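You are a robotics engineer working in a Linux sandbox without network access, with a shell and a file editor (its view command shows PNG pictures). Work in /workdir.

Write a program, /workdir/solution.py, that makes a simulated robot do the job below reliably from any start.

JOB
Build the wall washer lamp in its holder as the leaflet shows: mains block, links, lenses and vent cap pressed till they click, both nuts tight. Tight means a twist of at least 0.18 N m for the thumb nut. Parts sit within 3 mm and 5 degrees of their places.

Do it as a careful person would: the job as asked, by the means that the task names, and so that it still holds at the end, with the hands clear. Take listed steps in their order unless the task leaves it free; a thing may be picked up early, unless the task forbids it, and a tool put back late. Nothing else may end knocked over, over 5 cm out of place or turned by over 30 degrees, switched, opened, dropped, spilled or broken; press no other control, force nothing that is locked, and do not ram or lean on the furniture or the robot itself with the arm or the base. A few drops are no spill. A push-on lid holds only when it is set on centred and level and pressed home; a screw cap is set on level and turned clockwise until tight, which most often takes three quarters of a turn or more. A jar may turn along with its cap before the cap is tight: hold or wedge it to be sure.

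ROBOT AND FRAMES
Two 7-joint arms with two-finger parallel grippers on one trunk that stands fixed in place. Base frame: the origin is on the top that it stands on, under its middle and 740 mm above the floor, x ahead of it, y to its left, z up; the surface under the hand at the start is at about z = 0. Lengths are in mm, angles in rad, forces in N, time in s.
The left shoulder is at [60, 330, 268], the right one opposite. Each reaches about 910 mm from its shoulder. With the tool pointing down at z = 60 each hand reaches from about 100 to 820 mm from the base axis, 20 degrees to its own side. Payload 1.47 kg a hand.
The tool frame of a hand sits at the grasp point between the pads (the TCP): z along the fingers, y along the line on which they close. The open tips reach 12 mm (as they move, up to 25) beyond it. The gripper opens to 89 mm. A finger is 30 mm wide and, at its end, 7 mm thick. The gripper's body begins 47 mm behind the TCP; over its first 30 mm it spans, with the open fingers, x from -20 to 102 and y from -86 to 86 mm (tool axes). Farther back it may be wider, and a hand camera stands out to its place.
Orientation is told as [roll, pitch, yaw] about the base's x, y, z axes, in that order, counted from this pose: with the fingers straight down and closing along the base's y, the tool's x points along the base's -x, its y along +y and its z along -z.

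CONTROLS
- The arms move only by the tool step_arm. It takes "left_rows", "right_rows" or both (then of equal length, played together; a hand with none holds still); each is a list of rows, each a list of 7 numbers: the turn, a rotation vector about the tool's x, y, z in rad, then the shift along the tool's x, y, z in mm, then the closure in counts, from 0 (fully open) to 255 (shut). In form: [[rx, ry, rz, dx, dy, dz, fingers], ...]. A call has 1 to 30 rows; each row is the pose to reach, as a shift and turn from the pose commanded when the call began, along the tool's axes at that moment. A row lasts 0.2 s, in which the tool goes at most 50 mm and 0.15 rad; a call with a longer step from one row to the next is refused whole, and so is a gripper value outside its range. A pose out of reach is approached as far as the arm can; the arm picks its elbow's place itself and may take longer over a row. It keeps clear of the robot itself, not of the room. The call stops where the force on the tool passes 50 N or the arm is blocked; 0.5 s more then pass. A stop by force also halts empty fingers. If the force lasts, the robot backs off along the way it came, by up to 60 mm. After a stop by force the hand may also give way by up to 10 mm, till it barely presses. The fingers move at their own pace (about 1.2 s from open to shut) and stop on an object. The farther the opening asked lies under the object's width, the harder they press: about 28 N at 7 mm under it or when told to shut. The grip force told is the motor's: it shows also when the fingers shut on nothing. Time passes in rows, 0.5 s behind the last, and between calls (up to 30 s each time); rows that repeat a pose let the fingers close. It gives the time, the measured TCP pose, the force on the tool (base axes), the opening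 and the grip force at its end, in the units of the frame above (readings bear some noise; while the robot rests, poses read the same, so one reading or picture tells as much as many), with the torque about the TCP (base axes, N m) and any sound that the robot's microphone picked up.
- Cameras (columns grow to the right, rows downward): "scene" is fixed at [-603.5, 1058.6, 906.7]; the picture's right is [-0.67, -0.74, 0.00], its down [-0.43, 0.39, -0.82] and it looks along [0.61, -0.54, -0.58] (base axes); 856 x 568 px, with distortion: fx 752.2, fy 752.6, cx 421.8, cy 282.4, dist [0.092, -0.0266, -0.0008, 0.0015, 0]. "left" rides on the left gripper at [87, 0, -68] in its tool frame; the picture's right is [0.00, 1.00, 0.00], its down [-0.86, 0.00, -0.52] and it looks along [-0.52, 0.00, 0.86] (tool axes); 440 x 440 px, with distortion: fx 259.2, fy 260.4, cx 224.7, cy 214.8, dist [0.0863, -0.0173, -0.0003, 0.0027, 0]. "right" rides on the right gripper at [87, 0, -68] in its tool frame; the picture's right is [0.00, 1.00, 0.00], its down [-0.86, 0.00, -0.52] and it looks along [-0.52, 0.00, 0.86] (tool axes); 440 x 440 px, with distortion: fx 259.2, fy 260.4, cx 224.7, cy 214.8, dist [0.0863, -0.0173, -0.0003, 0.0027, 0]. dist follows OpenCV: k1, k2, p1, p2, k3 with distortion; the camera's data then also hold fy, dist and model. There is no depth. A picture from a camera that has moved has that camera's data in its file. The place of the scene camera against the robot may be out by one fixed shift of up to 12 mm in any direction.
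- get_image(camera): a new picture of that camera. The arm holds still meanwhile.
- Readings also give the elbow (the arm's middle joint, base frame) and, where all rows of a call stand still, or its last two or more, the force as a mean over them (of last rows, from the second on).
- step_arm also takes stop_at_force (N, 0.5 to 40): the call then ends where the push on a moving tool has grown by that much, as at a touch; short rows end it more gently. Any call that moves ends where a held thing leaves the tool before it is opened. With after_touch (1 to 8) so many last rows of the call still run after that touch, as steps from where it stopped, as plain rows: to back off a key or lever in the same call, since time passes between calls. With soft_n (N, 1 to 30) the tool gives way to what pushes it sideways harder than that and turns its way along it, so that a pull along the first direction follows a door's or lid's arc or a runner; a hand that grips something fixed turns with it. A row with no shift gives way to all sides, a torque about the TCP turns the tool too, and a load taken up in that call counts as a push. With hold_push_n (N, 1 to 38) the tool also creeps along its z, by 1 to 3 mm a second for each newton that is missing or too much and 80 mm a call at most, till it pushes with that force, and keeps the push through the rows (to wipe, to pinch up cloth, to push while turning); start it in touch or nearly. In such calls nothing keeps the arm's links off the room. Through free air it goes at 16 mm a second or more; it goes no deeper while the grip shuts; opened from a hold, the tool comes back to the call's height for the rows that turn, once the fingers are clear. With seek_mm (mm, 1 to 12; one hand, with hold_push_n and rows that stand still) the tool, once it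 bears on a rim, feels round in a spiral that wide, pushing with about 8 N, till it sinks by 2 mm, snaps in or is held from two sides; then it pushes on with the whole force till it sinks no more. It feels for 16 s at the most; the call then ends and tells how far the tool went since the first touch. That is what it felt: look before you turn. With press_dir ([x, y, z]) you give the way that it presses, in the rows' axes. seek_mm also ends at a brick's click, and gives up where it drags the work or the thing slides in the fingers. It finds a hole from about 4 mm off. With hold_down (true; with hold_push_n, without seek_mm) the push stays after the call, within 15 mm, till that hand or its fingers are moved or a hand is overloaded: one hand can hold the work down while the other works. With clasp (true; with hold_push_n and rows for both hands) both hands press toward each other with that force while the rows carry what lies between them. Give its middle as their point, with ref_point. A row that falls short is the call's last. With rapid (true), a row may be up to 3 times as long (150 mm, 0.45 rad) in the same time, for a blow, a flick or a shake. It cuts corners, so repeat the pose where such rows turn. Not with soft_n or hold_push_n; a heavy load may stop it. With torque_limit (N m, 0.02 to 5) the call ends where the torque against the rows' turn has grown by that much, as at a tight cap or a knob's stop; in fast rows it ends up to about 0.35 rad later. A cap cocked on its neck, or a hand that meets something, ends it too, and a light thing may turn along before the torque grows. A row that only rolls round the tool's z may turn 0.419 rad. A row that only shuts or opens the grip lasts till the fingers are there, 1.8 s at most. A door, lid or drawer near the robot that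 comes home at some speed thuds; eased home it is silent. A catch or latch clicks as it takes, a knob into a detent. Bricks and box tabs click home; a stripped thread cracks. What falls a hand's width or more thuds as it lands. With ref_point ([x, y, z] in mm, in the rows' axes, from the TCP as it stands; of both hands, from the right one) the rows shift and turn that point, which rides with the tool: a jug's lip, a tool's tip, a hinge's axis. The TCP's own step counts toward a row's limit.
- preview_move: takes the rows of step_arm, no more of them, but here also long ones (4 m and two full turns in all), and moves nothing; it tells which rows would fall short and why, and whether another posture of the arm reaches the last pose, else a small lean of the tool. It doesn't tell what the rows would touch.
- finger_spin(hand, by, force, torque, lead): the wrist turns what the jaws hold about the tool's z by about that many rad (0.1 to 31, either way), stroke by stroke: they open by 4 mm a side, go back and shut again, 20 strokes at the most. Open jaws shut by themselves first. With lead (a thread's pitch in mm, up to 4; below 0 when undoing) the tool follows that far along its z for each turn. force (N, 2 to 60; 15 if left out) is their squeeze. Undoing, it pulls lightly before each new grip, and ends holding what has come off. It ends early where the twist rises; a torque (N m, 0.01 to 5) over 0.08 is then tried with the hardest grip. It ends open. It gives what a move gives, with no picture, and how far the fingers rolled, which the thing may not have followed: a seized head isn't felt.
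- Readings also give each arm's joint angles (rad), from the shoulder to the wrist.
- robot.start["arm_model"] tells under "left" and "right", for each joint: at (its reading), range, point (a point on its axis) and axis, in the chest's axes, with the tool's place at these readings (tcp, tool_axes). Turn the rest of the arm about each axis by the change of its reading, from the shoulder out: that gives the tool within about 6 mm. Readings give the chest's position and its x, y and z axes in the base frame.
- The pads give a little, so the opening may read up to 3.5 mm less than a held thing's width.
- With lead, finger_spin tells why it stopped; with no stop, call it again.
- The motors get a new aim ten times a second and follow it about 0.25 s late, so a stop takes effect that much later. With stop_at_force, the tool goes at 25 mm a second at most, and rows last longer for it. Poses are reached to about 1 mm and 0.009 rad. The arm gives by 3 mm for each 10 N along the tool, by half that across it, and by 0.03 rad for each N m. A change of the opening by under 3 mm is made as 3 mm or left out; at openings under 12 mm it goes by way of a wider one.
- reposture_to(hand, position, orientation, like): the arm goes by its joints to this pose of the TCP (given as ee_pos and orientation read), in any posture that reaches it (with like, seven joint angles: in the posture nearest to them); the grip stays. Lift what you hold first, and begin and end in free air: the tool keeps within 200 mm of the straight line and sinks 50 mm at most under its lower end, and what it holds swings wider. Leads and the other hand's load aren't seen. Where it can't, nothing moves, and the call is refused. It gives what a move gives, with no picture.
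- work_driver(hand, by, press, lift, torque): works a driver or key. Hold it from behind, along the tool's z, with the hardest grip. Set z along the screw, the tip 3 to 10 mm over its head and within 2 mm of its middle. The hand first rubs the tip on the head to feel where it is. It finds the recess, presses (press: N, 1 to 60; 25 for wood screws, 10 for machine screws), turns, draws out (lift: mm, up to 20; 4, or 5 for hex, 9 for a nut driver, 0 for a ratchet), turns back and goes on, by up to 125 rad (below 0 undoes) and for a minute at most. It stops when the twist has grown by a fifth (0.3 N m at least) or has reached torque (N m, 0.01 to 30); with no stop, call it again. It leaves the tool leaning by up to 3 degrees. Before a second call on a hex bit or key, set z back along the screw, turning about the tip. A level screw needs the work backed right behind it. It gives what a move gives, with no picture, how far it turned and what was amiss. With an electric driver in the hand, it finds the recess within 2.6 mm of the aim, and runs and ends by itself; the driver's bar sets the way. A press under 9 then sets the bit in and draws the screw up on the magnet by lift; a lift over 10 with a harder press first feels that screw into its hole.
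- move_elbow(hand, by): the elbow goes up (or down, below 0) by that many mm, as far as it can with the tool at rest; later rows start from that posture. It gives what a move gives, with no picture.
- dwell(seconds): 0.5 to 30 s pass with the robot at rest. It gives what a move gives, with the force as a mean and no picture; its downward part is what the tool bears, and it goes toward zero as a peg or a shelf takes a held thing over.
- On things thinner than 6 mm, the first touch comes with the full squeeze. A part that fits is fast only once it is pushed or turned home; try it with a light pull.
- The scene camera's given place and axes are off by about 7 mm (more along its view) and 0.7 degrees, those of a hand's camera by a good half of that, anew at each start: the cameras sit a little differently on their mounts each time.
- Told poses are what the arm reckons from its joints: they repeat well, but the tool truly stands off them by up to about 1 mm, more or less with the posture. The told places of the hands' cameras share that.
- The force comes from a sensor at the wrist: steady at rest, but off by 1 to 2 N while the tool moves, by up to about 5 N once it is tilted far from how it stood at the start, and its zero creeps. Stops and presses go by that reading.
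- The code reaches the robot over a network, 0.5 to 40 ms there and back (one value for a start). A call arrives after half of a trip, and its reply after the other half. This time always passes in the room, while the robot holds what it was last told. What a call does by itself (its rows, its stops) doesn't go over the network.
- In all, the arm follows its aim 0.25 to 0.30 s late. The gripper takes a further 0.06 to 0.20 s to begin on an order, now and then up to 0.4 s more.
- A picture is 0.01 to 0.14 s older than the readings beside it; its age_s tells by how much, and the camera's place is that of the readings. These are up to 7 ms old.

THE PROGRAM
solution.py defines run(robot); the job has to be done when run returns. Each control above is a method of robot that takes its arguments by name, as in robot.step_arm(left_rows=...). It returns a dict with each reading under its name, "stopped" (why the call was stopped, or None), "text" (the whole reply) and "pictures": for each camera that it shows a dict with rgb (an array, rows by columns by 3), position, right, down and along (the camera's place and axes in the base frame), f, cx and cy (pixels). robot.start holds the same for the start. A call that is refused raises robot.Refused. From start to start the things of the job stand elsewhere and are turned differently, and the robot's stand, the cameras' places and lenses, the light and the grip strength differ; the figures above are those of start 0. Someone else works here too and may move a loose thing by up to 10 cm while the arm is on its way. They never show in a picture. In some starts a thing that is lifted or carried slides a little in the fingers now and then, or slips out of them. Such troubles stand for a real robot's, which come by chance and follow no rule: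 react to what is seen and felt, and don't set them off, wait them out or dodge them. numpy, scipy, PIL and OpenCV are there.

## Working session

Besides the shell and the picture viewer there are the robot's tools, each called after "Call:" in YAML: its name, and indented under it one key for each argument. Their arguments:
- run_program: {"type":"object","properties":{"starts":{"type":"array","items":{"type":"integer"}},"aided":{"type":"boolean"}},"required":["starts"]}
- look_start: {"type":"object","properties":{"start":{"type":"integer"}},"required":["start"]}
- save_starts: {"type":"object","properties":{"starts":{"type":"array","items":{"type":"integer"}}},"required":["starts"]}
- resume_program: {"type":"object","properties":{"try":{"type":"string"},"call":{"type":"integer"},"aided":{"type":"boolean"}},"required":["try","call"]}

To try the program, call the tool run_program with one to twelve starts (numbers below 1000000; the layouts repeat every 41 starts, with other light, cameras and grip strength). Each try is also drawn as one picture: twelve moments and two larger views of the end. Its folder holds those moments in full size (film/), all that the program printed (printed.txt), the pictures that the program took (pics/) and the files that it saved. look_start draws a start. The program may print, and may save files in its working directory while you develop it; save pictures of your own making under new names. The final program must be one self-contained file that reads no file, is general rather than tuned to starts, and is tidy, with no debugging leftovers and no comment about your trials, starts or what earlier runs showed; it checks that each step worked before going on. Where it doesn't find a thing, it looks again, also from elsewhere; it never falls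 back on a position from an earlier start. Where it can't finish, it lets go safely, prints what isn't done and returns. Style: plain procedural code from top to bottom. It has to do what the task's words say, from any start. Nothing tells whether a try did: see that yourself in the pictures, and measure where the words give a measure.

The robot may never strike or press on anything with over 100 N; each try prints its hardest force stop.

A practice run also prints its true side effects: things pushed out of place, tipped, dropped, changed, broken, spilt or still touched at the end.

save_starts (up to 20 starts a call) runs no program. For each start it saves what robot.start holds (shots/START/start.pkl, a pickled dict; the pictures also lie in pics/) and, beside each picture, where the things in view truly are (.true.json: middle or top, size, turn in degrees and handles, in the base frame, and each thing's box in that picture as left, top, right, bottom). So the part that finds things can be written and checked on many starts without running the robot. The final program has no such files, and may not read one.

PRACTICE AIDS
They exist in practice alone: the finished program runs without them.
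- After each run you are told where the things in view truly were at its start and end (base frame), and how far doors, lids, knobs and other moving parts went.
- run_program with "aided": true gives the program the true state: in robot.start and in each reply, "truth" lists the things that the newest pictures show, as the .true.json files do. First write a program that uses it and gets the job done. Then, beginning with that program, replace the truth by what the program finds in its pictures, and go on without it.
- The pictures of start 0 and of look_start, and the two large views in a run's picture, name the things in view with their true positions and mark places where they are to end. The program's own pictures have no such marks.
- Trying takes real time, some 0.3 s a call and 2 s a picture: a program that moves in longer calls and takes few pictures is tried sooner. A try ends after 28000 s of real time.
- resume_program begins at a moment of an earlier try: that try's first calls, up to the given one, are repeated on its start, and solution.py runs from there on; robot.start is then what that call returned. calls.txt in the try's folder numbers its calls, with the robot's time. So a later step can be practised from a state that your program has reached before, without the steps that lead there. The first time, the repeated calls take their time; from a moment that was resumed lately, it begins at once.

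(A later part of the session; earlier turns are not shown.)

```bash
cd /workdir && cat src/5_find.py src/6_look.py
```

```text
# ---------------------------------------------------------------- finding things

SMALL_PARTS = {"driver": 21, "mains block": 9, "red module": 22, "green module": 22, "blue module": 22,
               "link": 8.5, "reflector": 19, "lens": 18.5, "nut": 13, "vent cap": 11}


def spots(view, inside, outside, radius, z):
    """Where a disc of this radius on the level z shows the one colour map and its rim the other,
    as a list of (merit, point), best first."""
    eye, along = view.pose[:3, 3], view.pose[:3, 2]
    height = eye[2] - z
    step = max(height / view.focal[0], radius / 8)
    middle = eye + along * height / max(-along[2], 0.5)
    grid = level_grid(middle, min(1.7 * height, 480), step, z)
    pixels = project(view, grid)
    seen = in_picture(view, pixels).astype(np.float32)
    ticks = np.arange(-int((radius + 14) / step), int((radius + 14) / step) + 1) * step
    out = np.hypot(*np.meshgrid(ticks, ticks)) - radius

    def mean(image, mask):
        return cv2.filter2D(image, -1, (mask / mask.sum()).astype(np.float32), borderType=cv2.BORDER_CONSTANT)

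    core, rim = out < 0, (out > 3) & (out < 12)
    merit = (mean(sample(inside, pixels) * seen, core) * mean(sample(outside, pixels) * seen, rim)
             / np.maximum(mean(seen, rim), 0.7))
    peaks = (merit == ndimage.maximum_filter(merit, int(2 * radius / step) | 1)) & (merit > 0.15) & in_clear_sight(view, pixels)
    found = []
    for value, point in sorted(zip(merit[peaks], grid[peaks]), key=lambda spot: -spot[0]):
        if all(np.linalg.norm(point - other) > radius for _, other in found):
            found.append((value, point))
    return found


def rows_of_three(first, second, third):
    """Poses of the rows of three spots that lie 62 mm apart, one from each list, with their merits."""
    rows = []
    for (a, start), (b, middle), (c, end) in product(first[:14], second[:14], third[:14]):
        if abs(np.linalg.norm(end - start) - 124) < 10 and np.linalg.norm((start + end) / 2 - middle) < 5:
            rows.append((a * b * c, frame(*middle[:2], 0, np.arctan2(*(end - start)[1::-1]))))
    return rows


def dot_spots(view, colour):
    colours = colour_maps(view)
    return spots(view, np.maximum(colours[colour], colours["mat"] * (colour == "green")), colours["pale"], 7.5, PLATE)


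def find_lamp(views):
    rows = [row for view in views for row in rows_of_three(*(dot_spots(view, colour) for colour in DOTS))]
    return max(rows, key=lambda row: row[0])[1] if rows else None


def find_cover(view):
    """The cover, from its three windows: a list of (merit, pose) with one entry at most."""
    colours, form = colour_maps(view), SHAPES["cover"]
    windows = spots(view, np.maximum(1 - colours["plain"], ramp(colours["value"], 0.45, 0.3)), colours["plain"], 14, 41.4)
    found = []
    for _, row in rows_of_three(windows, windows, windows):
        pose = row @ frame(-WINDOWS[1])
        body, beyond = (project(view, place(pose, oblong(40, 30, 41.4, x))) for x in (-125, 211))
        shows = [np.mean(sample(colours["plain"], ends) - 0.5) * in_clear_sight(view, ends).mean() for ends in (body, beyond)]
        if shows[0] - shows[1] > 0.2 and mean_at(view, "value", pose, disc(8, 41.4, WINDOWS[1])) < 0.8:
            pose, outline, marks = fit_edges(view, form, pose, (0, 1, 3))
            found.append(((outline + marks) / 2, pose))
    return sorted(found, key=lambda entry: -entry[0])[:1]


def slant(view, point):
    """How far the line of sight to the point is from upright."""
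    x, y, z = view.pose[:3, 3] - point
    return np.arctan2(np.hypot(x, y), z)


def overlap(part, other):
    """Whether two sightings would take up the same place."""
    if "cover" in (part.kind, other.kind):
        return part.kind == other.kind
    return distance(part.pose, other.pose) < max(SMALL_PARTS[part.kind] + SMALL_PARTS[other.kind] - 4, 20)


def hidden(view, obstacles, point):
    """Whether one of the obstacles stands between the camera and the point, or on the point."""
    return gap(obstacles, np.linspace(point, view.pose[:3, 3], 60), 1) < 0


def apartness(view, form, pose):
    """How much of what lies just around a part is the mat or its tape marks (0 to 1)."""
    points, normals, is_mark = model_edges(view, form, pose)
    pixels = project(view, place(pose, points)) + normals * (2 + 3 / pixel_size(view, pose[:3, 3]))
    pixels = pixels[~is_mark & in_clear_sight(view, pixels)]
    colours = colour_maps(view)
    return sample(np.maximum(colours["mat"], colours["yellow"]), pixels).mean() if len(pixels) > 8 else 0.0


def sightings(bench, view, sought):
    """The upright loose parts that a view shows on the mat, as records of kind, pose and merit,
    together with those of the sought ones that no other part explains better."""
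    colours = colour_maps(view)
    blockers = bench.tall + lamp_blocks(bench.lamp)[:1]
    covers = [Record(kind="cover", pose=pose, merit=merit) for merit, pose in find_cover(view) if merit > 0.5
              and gap(lamp_blocks(bench.lamp), place(pose, box_surface((-150, 150), (-20, 20), (10, 15), 20))) > 0]
    covers = sorted(covers + [part for part in sought if part.kind == "cover" and part.merit > 0.5], key=lambda part: -part.merit)[:1]
    for part in covers or [part for part in bench.loose if part.kind == "cover"]:
        blockers = blockers + shape_blocks(SHAPES["cover"], part.pose)
    seen = []
    for kind, radius in SMALL_PARTS.items():
        form = SHAPES[kind]
        ground = np.maximum(colours["mat"], colours["yellow"] * (form.colour != "yellow"))
        for merit, point in spots(view, colours[form.colour], ground, radius, form.height / 2):
            if merit > 0.22 and on_bench(bench, point) and slant(view, point) < 0.96 and not hidden(view, blockers, point):
                merit, pose = locate(view, kind, frame(*point[:2]), 9 + form.radius - radius)
                seen.append(Record(kind=kind, pose=pose, merit=merit * ramp(apartness(view, form, pose), 0.5, 0.8)))
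    sought = [part for part in sought if part.kind != "cover"]
    seen = sought + [part for part in seen if not any(part.kind == other.kind and overlap(part, other) for other in sought)]
    parts = []
    for part in sorted(seen, key=lambda part: -part.merit):
        if part.merit > 0.4 and not any(overlap(part, other) for other in parts):
            parts.append(part)
    for part in parts + covers:
        part.coarseness = pixel_size(view, part.pose[:3, 3])
    return parts + covers


def on_bench(bench, point, within=720):
    along, across, _ = place(inverse(bench.lamp), point)
    return abs(along - LAMP_MIDDLE) < within and abs(across) < 450


def shows_bare(view, part):
    """Whether the view shows that the part is not where it is thought to be."""
    form, colours = SHAPES[part.kind], colour_maps(view)
    pixels = project(view, place(part.pose, form.bodies[0].mean(0) + 0.7 * (form.bodies[0] - form.bodies[0].mean(0))))
    pixels = pixels[in_clear_sight(view, pixels)]
    return len(pixels) > len(form.bodies[0]) / 2 and sample(colours["mat"], pixels).mean() > 0.8


def take_in(bench, view, sought=()):
    """Brings the list of loose parts up to date with a view. Returns the parts that it shows."""
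    parts = sightings(bench, view, list(sought))
    bench.loose = [part for part in bench.loose if not shows_bare(view, part)]
    for part in parts:
        rivals = [other for other in bench.loose if overlap(part, other)]
        if all(trust(part) > trust(other) or (other.kind == part.kind and distance(part.pose, other.pose) > 8)
               for other in rivals):
            bench.loose = [other for other in bench.loose if all(other is not rival for rival in rivals)] + [part]
    return parts


def suspects(bench, view, kind):
    """Points at which a view shows a patch of this kind's colour and size that no known thing accounts for."""
    form, colour = SHAPES[kind], colour_maps(view)[SHAPES[kind].colour]
    eye, level = view.pose[:3, 3], form.height / 2
    grid = level_grid(eye + view.pose[:3, 2] * eye[2] / max(-view.pose[2, 2], 0.5), eye[2], 1.5, level)
    pixels = project(view, grid)
    patches = ((sample(colour, pixels) > 0.5) & in_clear_sight(view, pixels)).astype(np.uint8)
    known = [place(part.pose, SHAPES[part.kind].points) for part in bench.built + bench.loose]
    known += [place(bench.lamp, prism(oblong, (360, 98, 0, LAMP_MIDDLE), (360, 98, PLATE, LAMP_MIDDLE)))]
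    for points in known:
        fill_hull(patches, (on_level(view, points, level) - grid[0, 0])[:, :2] / 1.5, 0)
    labels, count = ndimage.label(ndimage.binary_opening(ndimage.binary_fill_holes(patches), np.ones((4, 4))))
    found = []
    for label in range(1, count + 1):
        patch = grid[labels == label]
        middle = patch.mean(0)
        if len(patch) > 50 and np.linalg.norm(patch - middle, axis=1).max() < 1.2 * form.radius + form.height / 2 + 4 \
                and on_bench(bench, middle) and not hidden(view, bench.tall, middle):
            found.append(middle)
    return found


def trust(part):
    return part.merit / part.coarseness ** 0.5


def furniture(bench, views):
    """Obstacles for the leaning leaflet and the bin behind the lamp, from the mat that they hide."""
    grid = level_grid(place(bench.lamp, [LAMP_MIDDLE, 0, 0]), 760, 4, 0)
    bare, shown = np.zeros(grid.shape[:2], bool), {"pale": 0, "blue": 0}
    for view in views:
        pixels = project(view, grid)
        seen = in_clear_sight(view, pixels)
        bare |= seen & (sample(colour_maps(view)["mat"], pixels) > 0.7)
        shown = {colour: share + seen * sample(colour_maps(view)[colour], pixels) for colour, share in shown.items()}
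    behind = (grid[..., 0] > bench.lamp[0, 3] + 170) & (grid[..., 0] < bench.lamp[0, 3] + 420)
    regions, count = ndimage.label(ndimage.binary_opening(behind & ~bare, np.ones((21, 21))))
    blocks = []
    for label in range(1, count + 1):
        x, y, _ = grid[regions == label].T
        front = x < np.percentile(x, 1) + 40
        left, right = y[front].max() + 8, y[front].min() - 8
        foot = frame(np.percentile(x, 1) - 8, (left + right) / 2)
        if (shown["blue"][regions == label] > 0.5).mean() > 0.3:
            blocks.append(block(foot @ frame(120), 240, left - right, 130))
        elif left - right > 300:
            blocks += [block(foot @ frame(tilt=0.45) @ frame(100, 0, -60), 200, left - right, 380)]
    return blocks


# ---------------------------------------------------------------- looking around

def overhead_views(arm, bearings, radius, height):
    """Views straight down from places on a circle round the arm's column."""
    bench = arm.bench
    for bearing in bearings:
        camera = from_polar(arm, arm.side * np.radians(bearing), radius, height, tilt=-CAMERA_TILT)
        pose = camera @ frame(-CAMERA_AHEAD, 0, -CAMERA_UP)
        if (bench.lamp is None or on_bench(bench, camera[:3, 3], 680)) and reach_left(arm, pose) > 0 and reaches(arm, pose):
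            yield take_view(arm)


def viewpoints(arm, point, heading):
    """Free hand poses from which the camera shows the point, the nearest and steepest views with this heading first."""
    bearing, poses = polar(arm, frame(*point))[0], []
    for turned, back, aside, height in product((heading, bearing, bearing + 1.3, bearing - 1.3),
                                               (68, 45, 20, -10, -40), (0, 45, -45, 90, -90), (55, 80, 110, 150, 200)):
        out, up = np.hypot(CAMERA_AHEAD - back, aside), CAMERA_UP + height
        if abs(aside) < 0.5 * up and out < 0.85 * up:
            poses.append((up + out + 45 * abs(wrap(turned - heading)), frame(*point, turned) @ frame(-back, aside, height)))
    for _, pose in sorted(poses, key=lambda entry: entry[0]):
        if reach_left(arm, pose, 138) > 0 and polar(arm, pose)[1] > 195 and not ruled_out(arm, pose) \
                and is_free(arm.bench, [pose], hand_points(89), 12):
            yield pose


def look_at(arm, point, heading):
    """A view of the point from close by, or None where the arm finds no place for it."""
    arm.opening = WIDE_OPEN
    for pose in islice(viewpoints(arm, point, heading), 4):
        if reaches(arm, pose):
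            return take_view(arm)
    return None


def measure(view, form, guess, spread=2.0):
    """Fits a shape that lies within a few mm of the guess, keeping its heading. Returns (merit, pose)."""
    fits = [fit_edges(view, form, shifted(guess, x, y), (0, 1), (3, 2, 1.5, 1.5))
            for x, y in spread * np.array([(0, 0), (1, 0), (-1, 0), (0, 1), (0, -1)])]
    return max(((0.6 * outline + 0.4 * marks - 0.02 * distance(pose, guess), pose) for pose, outline, marks in fits),
               key=lambda fit: fit[0])


def dot_sightings(view, lamp):
    """The pixels at which a view shows the coloured dots, with their places along the lamp."""
    found = []
    for colour, x in DOTS.items():
        expected = place(lamp, [x, 0, PLATE])
        near = [point for merit, point in dot_spots(view, colour) if merit > 0.4 and np.linalg.norm(point - expected) < 28]
        if near:
            pose, outline, _ = fit_edges(view, SHAPES["dot"], frame(*near[0]), (0, 1))
            if outline > 0.6 and in_clear_sight(view, project(view, place(pose, disc(10, 0)))).all():
                found.append((view, x, project(view, pose[:3, 3])))
    return found


def calibrate(arm):
    """Finds how the camera truly sits on the hand, and where this arm reckons the lamp to be,
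    from views of the dots with the hand turned several ways."""
    bench, found = arm.bench, []
    dots = [place(bench.lamp, [x, 0, PLATE]) for x in DOTS.values()]
    dots.sort(key=lambda dot: abs(polar(arm, frame(*dot))[1] - 380))
    for turn, back, height in ((0, -20, 190), (-1.9, -20, 190), (-1.9, 35, 85), (0, 35, 85), (1.9, 35, 85), (1.9, -20, 190)):
        poses = [frame(*dot, polar(arm, frame(*dot))[0] + turn * share) @ frame(-back, 0, height)
                 for share in (1, 0.8) for dot in dots]
        poses = [pose for pose in poses if reach_left(arm, pose, 138) > 0 and is_free(bench, [pose], hand_points(89), 12)]
        if any(reaches(arm, pose) for pose in poses[:3]):
            found += dot_sightings(take_view(arm), bench.lamp)
    if len({id(view) for view, _, _ in found}) < 4 or len({x for _, x, _ in found}) < 2:
        raise Failed(f"the {arm.name} camera does not see the lamp's dots")

    def misses(values):
        lamp, errors = frame(*values[6:8], 0, values[8]), [values[:3] / 30, values[3:6] * 10]
        for view, x, pixel in found:
            view.pose = view.told @ frame(*values[:6])
            errors.append(project(view, place(lamp, [x, 0, PLATE])) - pixel)
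        return np.concatenate(errors)

    fit = least_squares(misses, np.r_[arm.mount, bench.lamp[:2, 3], heading_of(bench.lamp)], x_scale="jac")
    fit = least_squares(misses, fit.x, x_scale="jac", loss="soft_l1", f_scale=0.5)
    note("calibrated", arm.name, len(found), fit.x[:3], np.degrees(fit.x[3:6]), fit.x[6:8], np.degrees(fit.x[8]), np.std(fit.fun[6:]), abs(fit.fun[6:]).max())  #dev
    arm.mount = fit.x[:6]
    arm.lamp = bench.lamp = frame(*fit.x[6:8], 0, fit.x[8])


def survey(bench):
    """Finds the lamp, the furniture and the loose parts, and calibrates both cameras."""
    for arm in bench.arms + bench.arms[:1]:
        if not arm.parked:
            arm.parked = reposture(arm, parking_pose(arm))
    views = []
    for radius, height in ((370, 440), (300, 400)):
        for arm in bench.arms:
            for bearing in (-75, -40, -5, 30, 65, 100):
                views += [(arm, view) for view in overhead_views(arm, [bearing], radius, height)]
                if bench.lamp is None:
                    bench.lamp = find_lamp([views[-1][1]])
        if bench.lamp is not None:
            break
    else:
        raise Failed("the lamp's base is not to be seen")
    bench.tall = robot_blocks(bench.arms) + furniture(bench, [view for _, view in views])
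    for arm in bench.arms[::-1]:
        calibrate(arm)
    for arm, view in views:
        view.pose = view.told @ frame(*arm.mount)
    bench.tall = robot_blocks(bench.arms) + furniture(bench, [view for _, view in views])
    for _, view in views:
        take_in(bench, view)
    note("loose", [(part.kind, part.pose[:2, 3].round(1).tolist(), round(float(part.merit), 2)) for part in bench.loose])  #dev


def of_kind(bench, kind):
    return [part for part in bench.loose if part.kind == kind]


def examine(bench, view, kind, guess, expected=None):
    """Takes in a close view of the place where a part is thought to lie. Returns the part, if it is there."""
    if kind == "cover":
        pose, outline, marks = fit_edges(view, SHAPES[kind], guess, (0, 1, 3), (9, 6, 4, 3, 2, 1.5))
        merit = min(outline, marks)
    elif kind in bench.fallen:
        merit, pose = identify(view, kind, [*place(guess, SHAPES[kind].points.mean(0))[:2], 0], 24, expected)
    else:
        merit, pose = locate(view, kind, guess, 18)
    sought = [Record(kind=kind, pose=pose, merit=merit)]
    seen = [part for part in take_in(bench, view, sought) if part.kind == kind and distance(part.pose, guess) < 35]
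    note("looked", kind, guess[:2, 3], [(part.pose[:2, 3], np.degrees(lean_of(part.pose)), part.merit, truth_off(part.pose, kind)) for part in seen], [part.merit for part in sought])  #dev
    return min(seen, key=lambda part: distance(part.pose, guess), default=None)


def inspect(bench, kind, point):
    """Looks from close by whether a part of this kind lies at the point."""
    spot = frame(*point[:2])
    for arm in sorted(bench.arms, key=lambda arm: abs(polar(arm, spot)[1] - 400) + 150 * arm.parked):
        view = look_at(arm, point + [0, 0, 12], polar(arm, spot)[0])
        if view is not None:
            examine(bench, view, kind, spot)
            return


def search(bench, kind, wanted, around, tries=None):
    """Looks again from above, nearest to a place first, till so many parts of this kind are known."""
    bench.searches += 1
    shift = 12 * (bench.searches % 3 - 1)
    places = [(arm, bearing + shift, radius, height) for radius, height in ((290, 330), (470, 400))
              for arm in bench.arms for bearing in range(-90, 110, 30)]
    places.sort(key=lambda at: distance(around, from_polar(at[0], at[0].side * np.radians(at[1]), at[2], 0)))
    inspected = []
    for arm, bearing, radius, height in places[:tries]:
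        arm.opening = WIDE_OPEN
        for view in overhead_views(arm, [bearing], radius, height):
            take_in(bench, view)
            points = suspects(bench, view, kind) if kind in bench.fallen - {"cover"} else []
            note("search", kind, len(of_kind(bench, kind)), wanted, points)  #dev
            for point in sorted(points, key=lambda point: distance(around, frame(*point)))[:3]:
                if len(of_kind(bench, kind)) < wanted and all(np.linalg.norm(point - other) > 15 for other in inspected):
                    inspected.append(point)
                    inspect(bench, kind, point)
        if len(of_kind(bench, kind)) >= wanted:
            return
```

```bash
cd /workdir && cat src/7_pick.py src/8_build.py
```

```text
# ---------------------------------------------------------------- planning grasps

def handling(width, tips, offset, rim, entered=2.6):
    """A part's size between the fingers, the height of the fingertips above its underside, the grip's place
    along it, and how high above its seat it stands when it misses it and at most when it has entered."""
    return Record(width=width, tips=tips, offset=offset, rim=rim, entered=entered)


HANDLING = {"driver": handling(40, 7, -4, 5), "mains block": handling(36, 6, 0, 8),
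            **{f"{colour} module": handling(42, 2, 0, 11) for colour in DOTS},
            "link": handling(16, 4, 4, 9.5), "reflector": handling(38, 6, 0, 5),
            "lens": handling(38, 5, 0, 4), "cover": handling(58, 16, 0, 21),
            "nut": handling(26, 5, 0, 17.6, 10), "vent cap": handling(22, 3, 0, 9)}


def is_upright(part):
    return lean_of(part.pose) < 0.1


def lowest(pose, points):
    return place(pose, points)[:, 2].min()


def building_grips(part):
    """The grips with which an upright part can be built in, as (the part's pose or one that looks the same,
    the hand's pose in the part's frame, width)."""
    how, turns = HANDLING[part.kind], SHAPES[part.kind].turns or 16
    grips = [frame(how.offset, 0, how.tips + tip_length(how.width), turn) for turn in (0, PI)]
    return [(part.pose @ frame(heading=2 * PI * k / turns), grip, how.width) for grip in grips for k in range(turns)]


def flank_headings(part):
    """The headings across which the fingers meet the part squarely."""
    x, y, z = part.pose[:3, :3].T
    if SHAPES[part.kind].turns == 0:
        if abs(z[2]) > 0.99:
            return np.arange(16) * PI / 8
        x = y = np.cross(z, [0, 0, 1])
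    return {np.arctan2(axis[1], axis[0]) + side for axis in (x, y, z) if abs(axis[2]) < 0.12 for side in (PI / 2, -PI / 2)}


def flank_grips(part, headings, tilts):
    """Grips on the flanks of a part however it rests, with the fingers' corners just clear of what it rests on."""
    grips = []
    for heading in headings:
        turned = frame(*part.pose[:2, 3], 0, heading)
        points = place(inverse(turned) @ part.pose, SHAPES[part.kind].points)
        right, left = points[:, 1].min(), points[:, 1].max()
        flanks = [points[abs(points[:, 1] - side) < 1.2] for side in (left, right)]
        low, high = np.max([flank.min(0) for flank in flanks], 0), np.min([flank.max(0) for flank in flanks], 0)
        width, tip, span = left - right, tip_length(left - right), high[0] - low[0]
        for tilt, out, on_pad in product(tilts, (0, span / 4) if 30 < span < 60 else (0,), (0, 8, -8)):
            middle = (low + high) / 2 + [out, 0, 0]
            grasp = frame(*middle, tilt=tilt) @ frame(-on_pad, 0, tip - 7)
            grasp = shifted(grasp, z=max(points[:, 2].min() + 1.5 - lowest(grasp, oblong(30, 1, -tip)), 0))
            along, _, up = place(inverse(grasp), middle)
            if width < 70 and abs(along) < 13 and up > -tip - 1:
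                grips.append((part.pose, inverse(part.pose) @ turned @ grasp, width))
    return grips


def finger_room(bench, part, grasp, width):
    """The widest of a few openings with which the hand is clear of all else in this pose, or None."""
    for opening in int(width + 0.5) + np.array([16, 11, 7]):
        cloud = place(grasp, hand_points(opening))
        if cloud[:, 2].min() > 0.5 and gap(bench.tall, cloud, 1) > 0 and gap(low_obstacles(bench, part), cloud, 4) > 2.5:
            return opening
    return None


def ease(arm, pose, nearest=138):
    """How easily the arm works in this pose; negative where it cannot."""
    spare = min(reach_left(arm, pose, nearest), reach_left(arm, shifted(pose, z=90), nearest))
    if spare < 0 or ruled_out(arm, pose):
        return min(spare, -5)
    return min(spare, 70) * (1 - 0.1 * abs(polar(arm, pose)[3]) - 0.5 * lean_of(pose))


def grasp_plans(bench, part, grips, worth):
    """The ways to take the part with these grips, best first: easy to reach, with room for the fingers,
    and with a high worth(arm, grip, width) for what is to follow."""
    plans = []
    for arm, (pose, grip, width) in product(bench.arms, grips):
        at_part = ease(arm, pose @ grip)
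        onward = worth(arm, grip, width) if at_part > 0 else 0
        if onward > 0:
            plans.append(Record(arm=arm, part=part, pose=pose, grip=grip, width=width,
                                ease=np.sqrt(at_part * onward) - 3 * arm.parked))
    tight = []
    for plan in sorted(plans, key=lambda plan: -plan.ease):
        opening = finger_room(bench, part, plan.pose @ plan.grip, plan.width)
        if opening and opening > plan.width + 15:
            yield plan
        elif opening:
            tight.append((round(opening - plan.width), plan))
    yield from (plan for _, plan in sorted(tight, key=lambda entry: -entry[0]))


def building_plans(bench, part, seat):
    return grasp_plans(bench, part, building_grips(part), lambda arm, grip, width: ease(arm, seat @ grip, 105))


def moving_plans(bench, part):
    grips = flank_grips(part, flank_headings(part), (0, 0.26, 0.4, 0.52))
    return grasp_plans(bench, part, grips, lambda arm, grip, width: 70 - np.hypot(*grip[:2, 3]))


def turning_tilt(part, grip, width):
    """How far to tilt the hand back so that a tipped part comes upright, or from upside down onto its side:
    (how poorly that does, from its miss in angle and the fall that is left; the hand's tilt)."""
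    grasp, hand = part.pose @ grip, hand_points(int(width))
    top = place(frame(heading=-heading_of(grasp)), part.pose[:3, 2])
    wanted = np.arctan2(top[0], top[2]) % (2 * PI)
    wanted -= PI / 2 * (wanted > 2)
    options = []
    for tilt in np.radians([-45, -55, -65, -72]):
        fall = lowest(frame(tilt=tilt) @ inverse(grip), SHAPES[part.kind].points) - lowest(frame(tilt=tilt), hand) + 1.5
        options.append((abs(lean_of(grasp) - tilt - wanted) / 0.25 + max(fall, 0) / 9, tilt))
    return min(options)


def turning_plans(bench, part):
    top = part.pose[:3, 2]
    headings = [heading for heading in flank_headings(part) if abs(np.cross(top, frame(heading=heading)[:3, 0])[2]) < 0.15]
    grips = flank_grips(part, headings, (0, 0.2, 0.4, 0.6))
    return grasp_plans(bench, part, grips, lambda arm, grip, width: 70 - 30 * turning_tilt(part, grip, width)[0])


def useful_plans(bench, part, seat):
    return building_plans(bench, part, seat) if is_upright(part) else turning_plans(bench, part)


def free_places(bench, plan, tilt, turns, near):
    """Hand poses with this tilt and one of these wrist turns in which the planned grip puts the part down
    on free mat, those nearest to the given poses first."""
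    arm, form = plan.arm, SHAPES[plan.part.kind]
    in_hand, hand = inverse(plan.grip), hand_points(int(plan.width + 16))
    tilted = frame(tilt=tilt)
    height = max(-lowest(tilted @ in_hand, form.points), 1.5 - lowest(tilted, hand_points(int(plan.width))))
    body = place(in_hand, box_surface(*zip(form.points.min(0), form.points.max(0)), 9))
    obstacles = bench.tall + low_obstacles(bench, plan.part)
    spots = [frame(x, y, height) for x in range(130, 520, 35) for y in range(-630, 631, 35) if on_bench(bench, [x, y, 0], 560)]
    spots.sort(key=lambda spot: sum(distance(spot, pose) for pose in near))
    for spot, turn in product(spots, turns):
        pose = spot @ frame(heading=polar(arm, spot)[0] + turn) @ tilted
        if ease(arm, pose) > 12 and gap(obstacles, place(pose, body), 40) > 25 + 14 * (tilt < 0) \
                and gap(obstacles, place(pose, hand)) > 12:
            yield pose


def better_places(bench, plan, seat):
    """Hand poses that put the part down, resting as it does now, where it can be built in or turned over."""
    others = Record(**{**vars(bench), "loose": [other for other in bench.loose if other is not plan.part]})
    turns = (0, 0.8, -0.8, 1.6, -1.6)
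    for pose in free_places(bench, plan, lean_of(plan.pose @ plan.grip), turns, [plan.pose, plan.pose, seat]):
        onward = next(useful_plans(others, Record(kind=plan.part.kind, pose=pose @ inverse(plan.grip)), seat), None)
        if onward and onward.ease > 25:
            yield pose


# ---------------------------------------------------------------- picking up and putting down

def turned_like(pose, other, turns):
    """The pose that looks like the first one and is turned most nearly like the other."""
    step = inverse(pose) @ other
    angle = np.arctan2(step[1, 0] - step[0, 1], step[0, 0] + step[1, 1])
    return pose @ frame(heading=round(angle * turns / (2 * PI)) * 2 * PI / turns if turns else angle)


def look_closely(plan):
    """Measures the planned part from close by and brings the plan up to date."""
    arm, bench, kind = plan.arm, plan.arm.bench, plan.part.kind
    heading = heading_of(plan.pose @ plan.grip)
    middle = place(plan.pose, [0, 0, SHAPES[kind].height / 2]) + [0, 0, 8]
    view = look_at(arm, place(frame(*middle, heading), [110 * (kind == "cover"), 0, 12 * (kind == "cover")]), heading)
    if view is None:
        arm.dead_ends.append(plan.pose @ plan.grip)
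        raise Failed(f"the {arm.name} hand has no place to look at the {kind} from")
    bench.loose = [part for part in bench.loose if part is not plan.part]
    part = examine(bench, view, kind, plan.pose, None if is_upright(plan.part) else plan.pose)
    if part is None:
        bench.lost = plan.pose
        raise Failed(f"the {kind} is not where it was")
    pose = turned_like(part.pose, plan.pose, SHAPES[kind].turns)
    if turn_between(pose, plan.pose) > 0.3 or reach_left(arm, pose @ plan.grip, 130) < 0:
        raise Failed(f"the {kind} lies otherwise than it seemed")
    plan.part, plan.pose = part, pose


def pick(plan):
    """Takes the part from the mat and notes how it sits in the hand."""
    arm, bench, kind = plan.arm, plan.arm.bench, plan.part.kind
    look_closely(plan)
    form, grasp = SHAPES[kind], plan.pose @ plan.grip
    opening = finger_room(bench, plan.part, grasp, plan.width)
    if opening is None:
        raise Failed(f"no room for the fingers at the {kind}")
    arm.opening = opening
    over = place(plan.pose, form.points)[:, 2].max() - lowest(grasp, hand_points(opening)) + 13
    travel(arm, shifted(grasp, z=over), grasp)
    pose, outline, _ = fit_edges(take_view(arm), form, plan.pose, (0, 1))
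    note("pregrasp", pose[:2, 3] - plan.pose[:2, 3], outline, opening, over)  #dev
    if outline < 0.3 or distance(pose, plan.pose) > 3.5:
        raise Failed(f"the {kind} has been moved")
    settle(arm, shifted(grasp, z=over), 1.0)
    if lower(arm, hand_pose(arm)[2, 3] - grasp[2, 3], 5, 2.5) and hand_pose(arm)[2, 3] > grasp[2, 3] + 2:
        rise(arm, over)
        raise Failed(f"a finger came down on something at the {kind}")
    settle(arm, grasp, 0.6, 10)
    set_opening(arm, plan.width - 9)
    width = reading(arm, "grip_width")
    if not plan.width - 3 < width < plan.width + 1.5:
        note("width", width, plan.width)  #dev
        set_opening(arm, opening)
        rise(arm, over)
        raise Failed(f"the fingers did not close on the {kind}")
    planned, found = inverse(plan.grip), inverse(hand_pose(arm)) @ plan.pose
    slack = found[:3, 3] - planned[:3, 3]
    arm.held = Record(kind=kind, width=width, in_hand=shifted(planned, slack[0], 0, slack[2]), origin=hand_pose(arm))
    bench.loose = [part for part in bench.loose if part is not plan.part]
    if DEV.truth: take_view(arm)  #dev
    note("gripped", width, reading(arm, "finger_force"), slack, truth_off(hand_pose(arm) @ arm.held.in_hand, kind))  #dev


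def let_go(arm, height):
    """Opens the fingers a little and lifts them off the part."""
    width, arm.held = arm.held.width, None
    set_opening(arm, width + 9)
    rise(arm, height)


def nearest_rest(kind, pose):
    """The resting pose on the mat that a part takes when it is let go in this pose."""
    form = SHAPES[kind]
    middle, options = place(pose, form.points.mean(0)), []
    for rest, k in product(form.rests, range(form.turns or 24)):
        option = rest @ frame(heading=2 * PI * k / (form.turns or 24))
        options.append(frame(*middle[:2]) @ turned_like(frame(), pose @ inverse(option), 0) @ option)
    return min(options, key=lambda option: turn_between(option, pose))


def put_down(arm, places):
    """Sets the held part on the mat with the hand in the first of these poses that it gets to."""
    held = arm.held
    for goal in islice(places, 6):
        if go(arm, shifted(goal, z=26), [goal]):
            break
    else:
        goal = held.origin
        travel(arm, shifted(goal, z=26), goal)
    settle(arm, shifted(goal, z=26), 1.5)
    lower(arm, 26.5, 3, 1.5)
    note("put", hand_pose(arm)[:3, 3] - goal[:3, 3], np.degrees(polar(arm, goal)[3:5]), reading(arm, "joint angles"))  #dev
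    part = Record(kind=held.kind, pose=nearest_rest(held.kind, hand_pose(arm) @ held.in_hand), merit=0.6, coarseness=1.0)
    let_go(arm, 62)
    arm.bench.loose.append(part)


def move_to_better_place(bench, part, seat):
    for plan in islice(moving_plans(bench, part), 6):
        if next(better_places(bench, plan, seat), None) is not None:
            note("relay", part.kind, plan.arm.name, plan.pose[:2, 3], np.degrees(lean_of(plan.pose @ plan.grip)), plan.width)  #dev
            pick(plan)
            put_down(plan.arm, better_places(bench, plan, seat))
            return
    raise Failed(f"the {part.kind} is out of reach")


def turn_over(bench, plan):
    """Picks a tipped part up, tilts the hand far back and puts the part down on its next face."""
    cost, tilt = turning_tilt(plan.part, plan.grip, plan.width)
    note("turn", plan.part.kind, plan.arm.name, np.degrees([lean_of(plan.pose), lean_of(plan.pose @ plan.grip), tilt]), cost, plan.width)  #dev
    pick(plan)
    put_down(plan.arm, free_places(bench, plan, tilt, (1.2, -1.2), [plan.pose]))
    straighten(plan.arm, polar(plan.arm, hand_pose(plan.arm))[0])


# ---------------------------------------------------------------- building

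def step(kind, x, z, gauge, gauge_x, gauge_z, fastening=None):
    """A part, its seat along the lamp, the feature by which the seat is measured, and how it is made fast."""
    return Record(kind=kind, seat=frame(x, 0, z), gauge=gauge, gauge_at=frame(gauge_x, 0, gauge_z), fastening=fastening)


TIGHTENING = 0.27
STEPS = [
    step("driver", -123, PLATE, "post", -93, PLATE),
    step("mains block", -167, PLATE, "pins", -167, PLATE, "press"),
    *(step(f"{colour} module", x, PLATE, "dot", x, PLATE) for colour, x in DOTS.items()),
    *(step("link", x - 31, 33, "post", x - 31, PLATE, "press") for x in DOTS.values()),
    *(step("reflector", x, 33, f"{colour} module", x, PLATE) for colour, x in DOTS.items()),
    *(step("lens", x, 49, "reflector", x, 33, "press") for x in DOTS.values()),
    step("cover", LAMP_MIDDLE, PLATE, "stud", STUDS[0], STUD_TOP),
    *(step("nut", x, 65.4, "stud", x, STUD_TOP, "screw") for x in STUDS),
    step("vent cap", -133, 65.4, "spigot", -133, 74.5, "press"),
]


def gauge(arm, feature, at, heading):
    """Measures a feature of the lamp, given in the lamp's frame. Returns its pose."""
    form, guess = SHAPES[feature], arm.lamp @ at
    view = look_at(arm, place(guess, [0, 0, form.height]), heading)
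    if view is None:
        return guess
    merit, pose = measure(view, form, guess)
    note("gauge", feature, merit, place(inverse(guess), pose[:3, 3]), truth_near(guess, "finned"))  #dev
    return pose if merit > 0.4 and distance(pose, guess) < 4 else guess


def find_seat(arm, step, heading):
    seat = gauge(arm, step.gauge, step.gauge_at, heading) @ inverse(step.gauge_at) @ step.seat
    if step.kind == "cover":
        first = place(seat, [STUDS[0] - LAMP_MIDDLE, 0, 0])
        second = gauge(arm, step.gauge, frame(STUDS[1], 0, STUD_TOP), heading)[:3, 3]
        seat = frame(*(first + second)[:2] / 2, PLATE, np.arctan2(*(second - first)[1::-1]))
    return seat


def height_over(arm, goal):
    return hand_pose(arm)[2, 3] - goal[2, 3]


def clicked(bench):
    return bench.heard.rfind("snap") > bench.heard.rfind("pop")


def feel_into_seat(arm, goal):
    """Lowers the held part at places round the goal till it sinks into its seat."""
    kind = arm.held.kind
    how, height = HANDLING[kind], HANDLING[kind].rim
    for attempt in range(30):
        spread, angle = 0.45 * np.sqrt(attempt), 2.4 * attempt
        settle(arm, shifted(goal, spread * np.cos(angle), spread * np.sin(angle), height + 1.5), 0.35, SHAPES[kind].radius)
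        for force in (4, 10):
            lower(arm, height_over(arm, goal) + 2 + force / 2, force)
            height = height_over(arm, goal)
            note("poke", attempt, force, place(inverse(goal), hand_pose(arm)[:3, 3]), np.degrees(wrap(heading_of(hand_pose(arm)) - heading_of(goal))), arm.bench.heard)  #dev
            if height < how.entered or clicked(arm.bench):
                return
            if height > how.rim - 0.8:
                break
        rise(arm, 2)
    raise Failed(f"the {kind} does not go into its seat")


def press(arm, forces):
    """Presses down with each force in turn till there is a click."""
    for force in forces:
        if not clicked(arm.bench):
            lower(arm, 0.65 * force + 3, force, 1.0)
            note("press", force, hand_pose(arm)[:3, 3], arm.bench.heard)  #dev


def press_with_fingertips(arm, part):
    top = frame(*place(part.pose, [0, 0, SHAPES[part.kind].height + tip_length(0)]), heading_of(hand_pose(arm)))
    set_opening(arm, 0)
    settle(arm, shifted(top, z=10), 0.5)
    lower(arm, 14, 3)
    press(arm, (24, 32, 40, 40))
    arm.opening = WIDE_OPEN
    rise(arm, 30)


def screw_tight(arm, goal):
    """Spins the nut down its stud, then measures the twist that it holds."""
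    bench, held, arm.held = arm.bench, arm.held, None
    for _ in range(6):
        bench.reply = bench.robot.finger_spin(hand=arm.name, by=31, force=20, torque=TIGHTENING, lead=1.25)
        note("spin", height_over(arm, goal), bench.reply["stopped"], bench.reply["text"].split("fingers rolled")[-1].split())  #dev
        if bench.reply["stopped"]:
            break
    set_opening(arm, 0)
    pose, rest = hand_pose(arm), reading(arm, "moment")[2]
    stopped = play(arm, [pose @ frame(heading=-0.008 * k) for k in range(1, 23)], torque_limit=TIGHTENING)
    twist = reading(arm, "moment")[2] - rest
    note("twist", rest, twist, stopped, turn_between(pose, hand_pose(arm)), reading(arm, "grip_width"), reading(arm, "finger_force"))  #dev
    arm.held = held


def build_in(plan, step):
    arm, bench, form = plan.arm, plan.arm.bench, SHAPES[step.kind]
    if abs(reading(arm, "joint angles")[2]) > 0.9:
        straighten(arm, polar(arm, arm.lamp)[0])
    seat = find_seat(arm, step, heading_of(arm.lamp @ plan.grip))
    pick(plan)
    goal, rim = seat @ inverse(arm.held.in_hand), HANDLING[step.kind].rim
    hover = 72 if step.kind == "cover" else max(32, rim + 12)
    travel(arm, shifted(goal, z=hover), goal)
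    settle(arm, shifted(goal, z=hover), 0.8, form.radius)
    if DEV.truth: take_view(arm)  #dev
    note("hover", 0, [0, 0, 0], 0, truth_off(hand_pose(arm) @ arm.held.in_hand, step.kind))  #dev
    bench.heard = ""
    lower(arm, hover - rim - 2, 4, 2)
    feel_into_seat(arm, goal)
    if step.fastening == "press":
        press(arm, (12, 20))
    if step.fastening == "screw":
        screw_tight(arm, goal)
    let_go(arm, form.height + 20)
    part = Record(kind=step.kind, pose=seat)
    if step.fastening == "press" and not clicked(bench):
        press_with_fingertips(arm, part)
        if not clicked(bench): note("TROUBLE NO CLICK")  #dev
    bench.built.append(part)
    pose, outline, marks = fit_edges(take_view(arm), form, seat, (0, 1))
    note("check", place(inverse(seat), pose[:3, 3]), outline, marks, truth_off(seat, step.kind))  #dev


def clear_hands(bench):
    """Puts what is still held back where it lay, and lifts the hands."""
    for arm in bench.arms:
        if arm.held:
            put_down(arm, [])


def do_step(bench, step):
    seat = bench.lamp @ step.seat
    wanted = sum(later.kind == step.kind for later in STEPS[len(bench.built):])
    for _ in range(14):
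        try:
            clear_hands(bench)
            if bench.lost is not None and len(of_kind(bench, step.kind)) < wanted:
                search(bench, step.kind, wanted, bench.lost, 4)
            if not of_kind(bench, step.kind):
                bench.fallen.add(step.kind)
                search(bench, step.kind, 1, seat if bench.lost is None else bench.lost)
            bench.lost = None
            if not of_kind(bench, step.kind):
                raise Failed(f"no {step.kind} is to be seen")
            parts = sorted(of_kind(bench, step.kind), key=lambda part: -part.merit)[:wanted]
            plan = next((plan for part in parts for plan in useful_plans(bench, part, seat)), None)
            if plan is None:
                move_to_better_place(bench, parts[0], seat)
            elif not is_upright(plan.part):
                turn_over(bench, plan)
            else:
                note("== plan", step.kind, plan.arm.name, plan.pose[:2, 3], round(plan.ease))  #dev
                build_in(plan, step)
                return
        except Failed as trouble:
            note("TROUBLE", trouble)  #dev
            if "to be seen" in str(trouble): raise  #dev
    raise Failed(f"the {step.kind} could not be built in")


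def run(robot):
    bench = Record(robot=robot, reply=robot.start, heard="", lamp=None, loose=[], built=[], lost=None, searches=0,
                   fallen=set())
    bench.arms = [make_arm(bench, "left", 1), make_arm(bench, "right", -1)]
    bench.tall = robot_blocks(bench.arms)
    try:
        if not dev_resume(bench):  #dev
            survey(bench)
        for step in STEPS[len(bench.built):]:
            dev_checkpoint(bench)  #dev
            do_step(bench, step)
        for arm in bench.arms:
            park(arm)
    except Failed as trouble:
        print(f"Not finished: {trouble}.")
```

```bash
cd /workdir && cat dev.py ed.py summ.py hov.py off.py vt.py
```

```text
# ---- dev hooks
import os, pickle, time, traceback, glob
np.set_printoptions(precision=2, suppress=True, linewidth=250)
DEV = Record(calls=0, truth=[], t=0.0, t0=time.time())
def fmt(a):
    if isinstance(a, (float, np.floating)): return "%.2f" % a
    if isinstance(a, (list, tuple)): return "(" + " ".join(fmt(x) for x in a) + ")"
    return str(a)
def note(*a):
    with open("log.txt", "a") as f: print("%d %.0f" % (DEV.calls, DEV.t), *map(fmt, a), file=f)
def truth_near(pose, name=""):
    key = name.split()[-1] if name else ""
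    key = {"block": "mains"}.get(key, key)
    T = [t for t in DEV.truth if key in t["name"]]
    if not T: return ""
    t = min(T, key=lambda t: np.hypot(*(np.array(t["centre"][:2]) - pose[:2, 3])))
    return "| T %s %s yaw %s tilt %s z %s" % (t["name"], t["centre"][:2], t["yaw"], t["tilt"], t["foot_top_z"])
def truth_off(pose, kind):
    key = {"block": "mains"}.get(kind.split()[-1], kind.split()[-1])
    T = [t for t in DEV.truth if key in t["name"]]
    if not T: return ""
    c = place(pose, [-4.5 * (kind == "cover"), 0, SHAPES[kind].height / 2])
    t = min(T, key=lambda t: np.linalg.norm(np.array(t["centre"]) - c))
    d = (np.array(t["centre"]) - c) @ pose[:3, :3]
    if np.linalg.norm(d) > 22: return "| no truth"
    turn = np.degrees(wrap(2 * (np.radians(t["yaw"]) - heading_of(pose))) / 2) if SHAPES[kind].turns else 0
    lean = np.degrees(lean_of(pose))
    return "| off %s turn %.0f tilt %s%s" % (d.round(1), turn if lean < 5 else 0, t["tilt"], " SLIP" if np.linalg.norm(d) > 3.2 or abs(t["tilt"] - lean) > 2.5 else "")
class Spy:
    def __init__(s, r): s.r = r; s.start = r.start; s.Refused = r.Refused
    def __getattr__(s, n):
        f = getattr(s.r, n)
        def g(**k):
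            DEV.calls += 1
            r = f(**k)
            DEV.t = r.get("t", DEV.t)
            if n == "get_image":
                DEV.truth = r.get("truth", [])
                if DEV.truth:
                    with open("truth.txt", "a") as o: print(repr((DEV.calls, DEV.truth)), file=o)
            h = [l for l in r["text"].splitlines() if l.startswith("heard") and "snap" not in l]
            if h or (r.get("stopped") and "as much as was asked" not in r["stopped"]): note("!!", n, h, r.get("stopped"))
            return r
        return g
def dev_checkpoint(bench):
    keep = {k: v for k, v in vars(bench).items() if k not in ("robot", "reply", "arms")}
    keep["arms_"] = [{k: v for k, v in vars(a).items() if k != "bench"} for a in bench.arms]
    pickle.dump((DEV.calls, keep), open("state_%02d.pkl" % len(bench.built), "wb"))
    note("checkpoint", len(bench.built), "real", round(time.time() - DEV.t0))
def dev_resume(bench):
    if not RESUME: return False
    DEV.calls, keep = pickle.load(open(RESUME, "rb"))
    note("resumed")
    for a, d in zip(bench.arms, keep.pop("arms_")): vars(a).update(d)
    vars(bench).update(keep)
    return True
_run = run
def run(robot):
    spy = Spy(robot)
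    if "arm_model" not in spy.start: spy.start = dict(spy.start, arm_model={s: {"point": [[60, y, 0]]} for s, y in (("left", 330), ("right", -330))})
    try: _run(spy)
    except Exception:
        note(traceback.format_exc()); print(traceback.format_exc()[-600:])
    note("end real", round(time.time() - DEV.t0))
def sub(f,a,b,n=1):
    f='src/'+[x for x in __import__('os').listdir('src') if x.startswith(str(f))][0]
    s=open(f).read(); assert s.count(a)>=1,(f,a); open(f,'w').write(s.replace(a,b) if n==0 else s.replace(a,b,n))
def redef(f,name,new):
    import re
    f='src/'+[x for x in __import__('os').listdir('src') if x.startswith(str(f))][0]
    s=open(f).read(); a=s.index('\ndef %s('%name)+1
    m=re.search(r'\n\n\n',s[a:]); b=a+m.start()+1 if m else len(s)
    new=new.strip('\n')
    open(f,'w').write(s[:a]+new+'\n'+s[b:] if new else s[:a]+s[b+2:] if m else s[:a-2])
# short summary of runs: python3 summ.py 019
import sys,glob,re
for d in sorted(sum((glob.glob('runs/%s*'%a) for a in sys.argv[1:]),[])):
    try: L=open(d+'/log.txt').read().splitlines()
    except OSError: print(d,'no log'); continue
    n=sum(' check ' in l for l in L); pokes=[]; 
    for l in L:
        w=l.split()
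        if len(w)>3 and w[2]=='poke':
            if w[3]=='0' and w[4]=='4': pokes.append(0)
            if pokes: pokes[-1]=int(w[3])
    print('##',d[5:],'built',n,'relays',sum(' relay ' in l for l in L),'pokes',','.join(map(str,pokes)),L[-1])
    last=None;kind=''
    for l in L:
        if '== plan' in l or ' relay ' in l: kind=' '.join(l.split()[3:6])[:26]
        if re.search('TROUBLE|DROP|SLIP|!!|Error|Traceback',l) and 'torque' not in l:
            k=re.sub(r'^\d+ \d+ ','',l)[:60]
            if k!=last: print('  ',re.sub(r' +',' ',l)[:170],'<%s>'%kind)
            last=k
import sys,glob,re,numpy as np,collections
np.set_printoptions(precision=1,suppress=True,linewidth=200)
num=lambda s:[float(x) for x in re.findall(r'-?\d+\.?\d*(?:e-?\d+)?',s)]
R=[]
for d in sorted(sum((glob.glob('runs/%s*'%a) for a in sys.argv[1:]),[])):
    kind=None;g=None;row=None
    for l in open(d+'/log.txt'):
        w=l.split()
        if len(w)<3: continue
        if w[2]=='==': kind=l.split('plan ')[1].split(' left')[0].split(' right')[0].split()[-1]; arm='L' if 'left' in l else 'R'
        if w[2]=='gripped': g=num(l.split('| off')[1])[:3] if '| off' in l else None
        if w[2]=='hover':
            n=num(l.split('hover')[1].split('|')[0]); t=num(l.split('| off')[1]) if '| off' in l else None
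            dt=np.array(t[:3])-g if t and g and np.abs(t[:3]).max()<15 and np.abs(g).max()<15 else np.full(3,np.nan)
            row=dict(run=d[5:],call=w[0],kind=kind,arm=arm,merit=n[0],dx=n[1],dz=n[3],rot=n[4],dt=dt,tilt=t[4] if t else -1,pokes=[],t=t); R.append(row)
        if w[2]=='poke' and row: row['pokes'].append((int(w[3]),int(w[4]),num(l.split('[')[1])[:3]))
if __name__=='__main__':
    H=collections.defaultdict(list)
    for r in R:
        if r['pokes']: H[r['kind']].append(r['pokes'][-1][2][2])
        if abs(r['dz']-r['dx'])>1.1 or abs(r['dt'][2])>1.3 or r['tilt']>1 or r['rot']>3 or len(r['pokes'])>2:
            print(r['run'],r['call'],r['kind'],r['arm'],'m%.2f dx %.1f dz %.1f rot %.1f'%(r['merit'],r['dx'],r['dz'],r['rot']),'true',r['dt'],r['tilt'],'off',np.array(r['t'][:2]) if r['t'] else '','h',np.array([p[2][2] for p in r['pokes']][:10]))
    print(len(R))
    for k,v in H.items(): print(k,np.percentile(v,[0,10,50,90,100]))
from vt import *
def load_bench(run,k=0):
    s=dict(state(run,k)); b=Record(**{k:v for k,v in s.items() if k!='arms_'}); b.arms=[Record(bench=b,**{'dead_ends':[],**a}) for a in s['arms_']]; b.reply={}
    for a in b.arms: set_hand(a,parking_pose(a))
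    return b
def set_hand(a,pose):
    r=a.bench.reply; r[a.name+'_ee_pos']=pose[:3,3]; r[a.name+'_orientation']=angles_of(pose@frame(heading=PI))[::-1]; r[a.name+'_grip_width']=88.8
from sol import *
import sol,geo,glob,json,time
from mont import mont
np.set_printoptions(precision=2,suppress=True,linewidth=160)
def V(f,mount=np.zeros(6)): return make_view(geo.load(f),mount)
def overlay(view,form,pose,size=300,text='',pad=1.5):
    pts,n,m=model_edges(view,form,pose); px=project(view,place(pose,pts))
    c=project(view,place(pose,[0,0,form.height/2])); r=max(np.abs(px-c).max()*pad,14) if len(px) else 40; k=size/(2*r)
    M=np.array([[k,0,size/2-k*c[0]],[0,k,size/2-k*c[1]]])
    im=cv2.warpAffine(view.rgb[:,:,::-1].clip(0,255).astype(np.uint8),M,(size,size),flags=cv2.INTER_CUBIC)
    for p in (px-c)*k+size/2: cv2.circle(im,(int(p[0]*16),int(p[1]*16)),12,(255,0,255),-1,cv2.LINE_AA,4)
    cv2.putText(im,text,(3,size-6),0,0.45,(255,255,0),1)
    return im
import pickle,re
def state(run,k=0):
    c,s=pickle.load(open('%s/state_%02d.pkl'%(run,k),'rb')); return s
def picfiles(run):
    cs=[int(l.split()[0]) for l in open(run+'/calls.txt') if 'get_image' in l]
    fs=sorted((f for f in glob.glob(run+'/pics/*.png') if not f.split('/')[-1].startswith('000_')),key=lambda f:int(f.split('/')[-1].split('_')[0]))
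    return dict(zip(cs[::-1],fs[::-1]))
def pic(run,call):
    f=picfiles(run)[call]; a=state(run,int(sorted(glob.glob(run+'/state_*'))[0][-6:-4]))['arms_'][0 if 'left' in f.split('/')[-1] else 1]
    v=V(f,a['mount']); v.arm=a
    C=np.eye(4); C[:3,:3]=np.array([[0,-1,0],[-0.8551,0,0.5184],[-0.5184,0,-0.8551]]).T; C[:3,3]=[87,0,68]
    v.hand=v.told@inverse(C); return v
```

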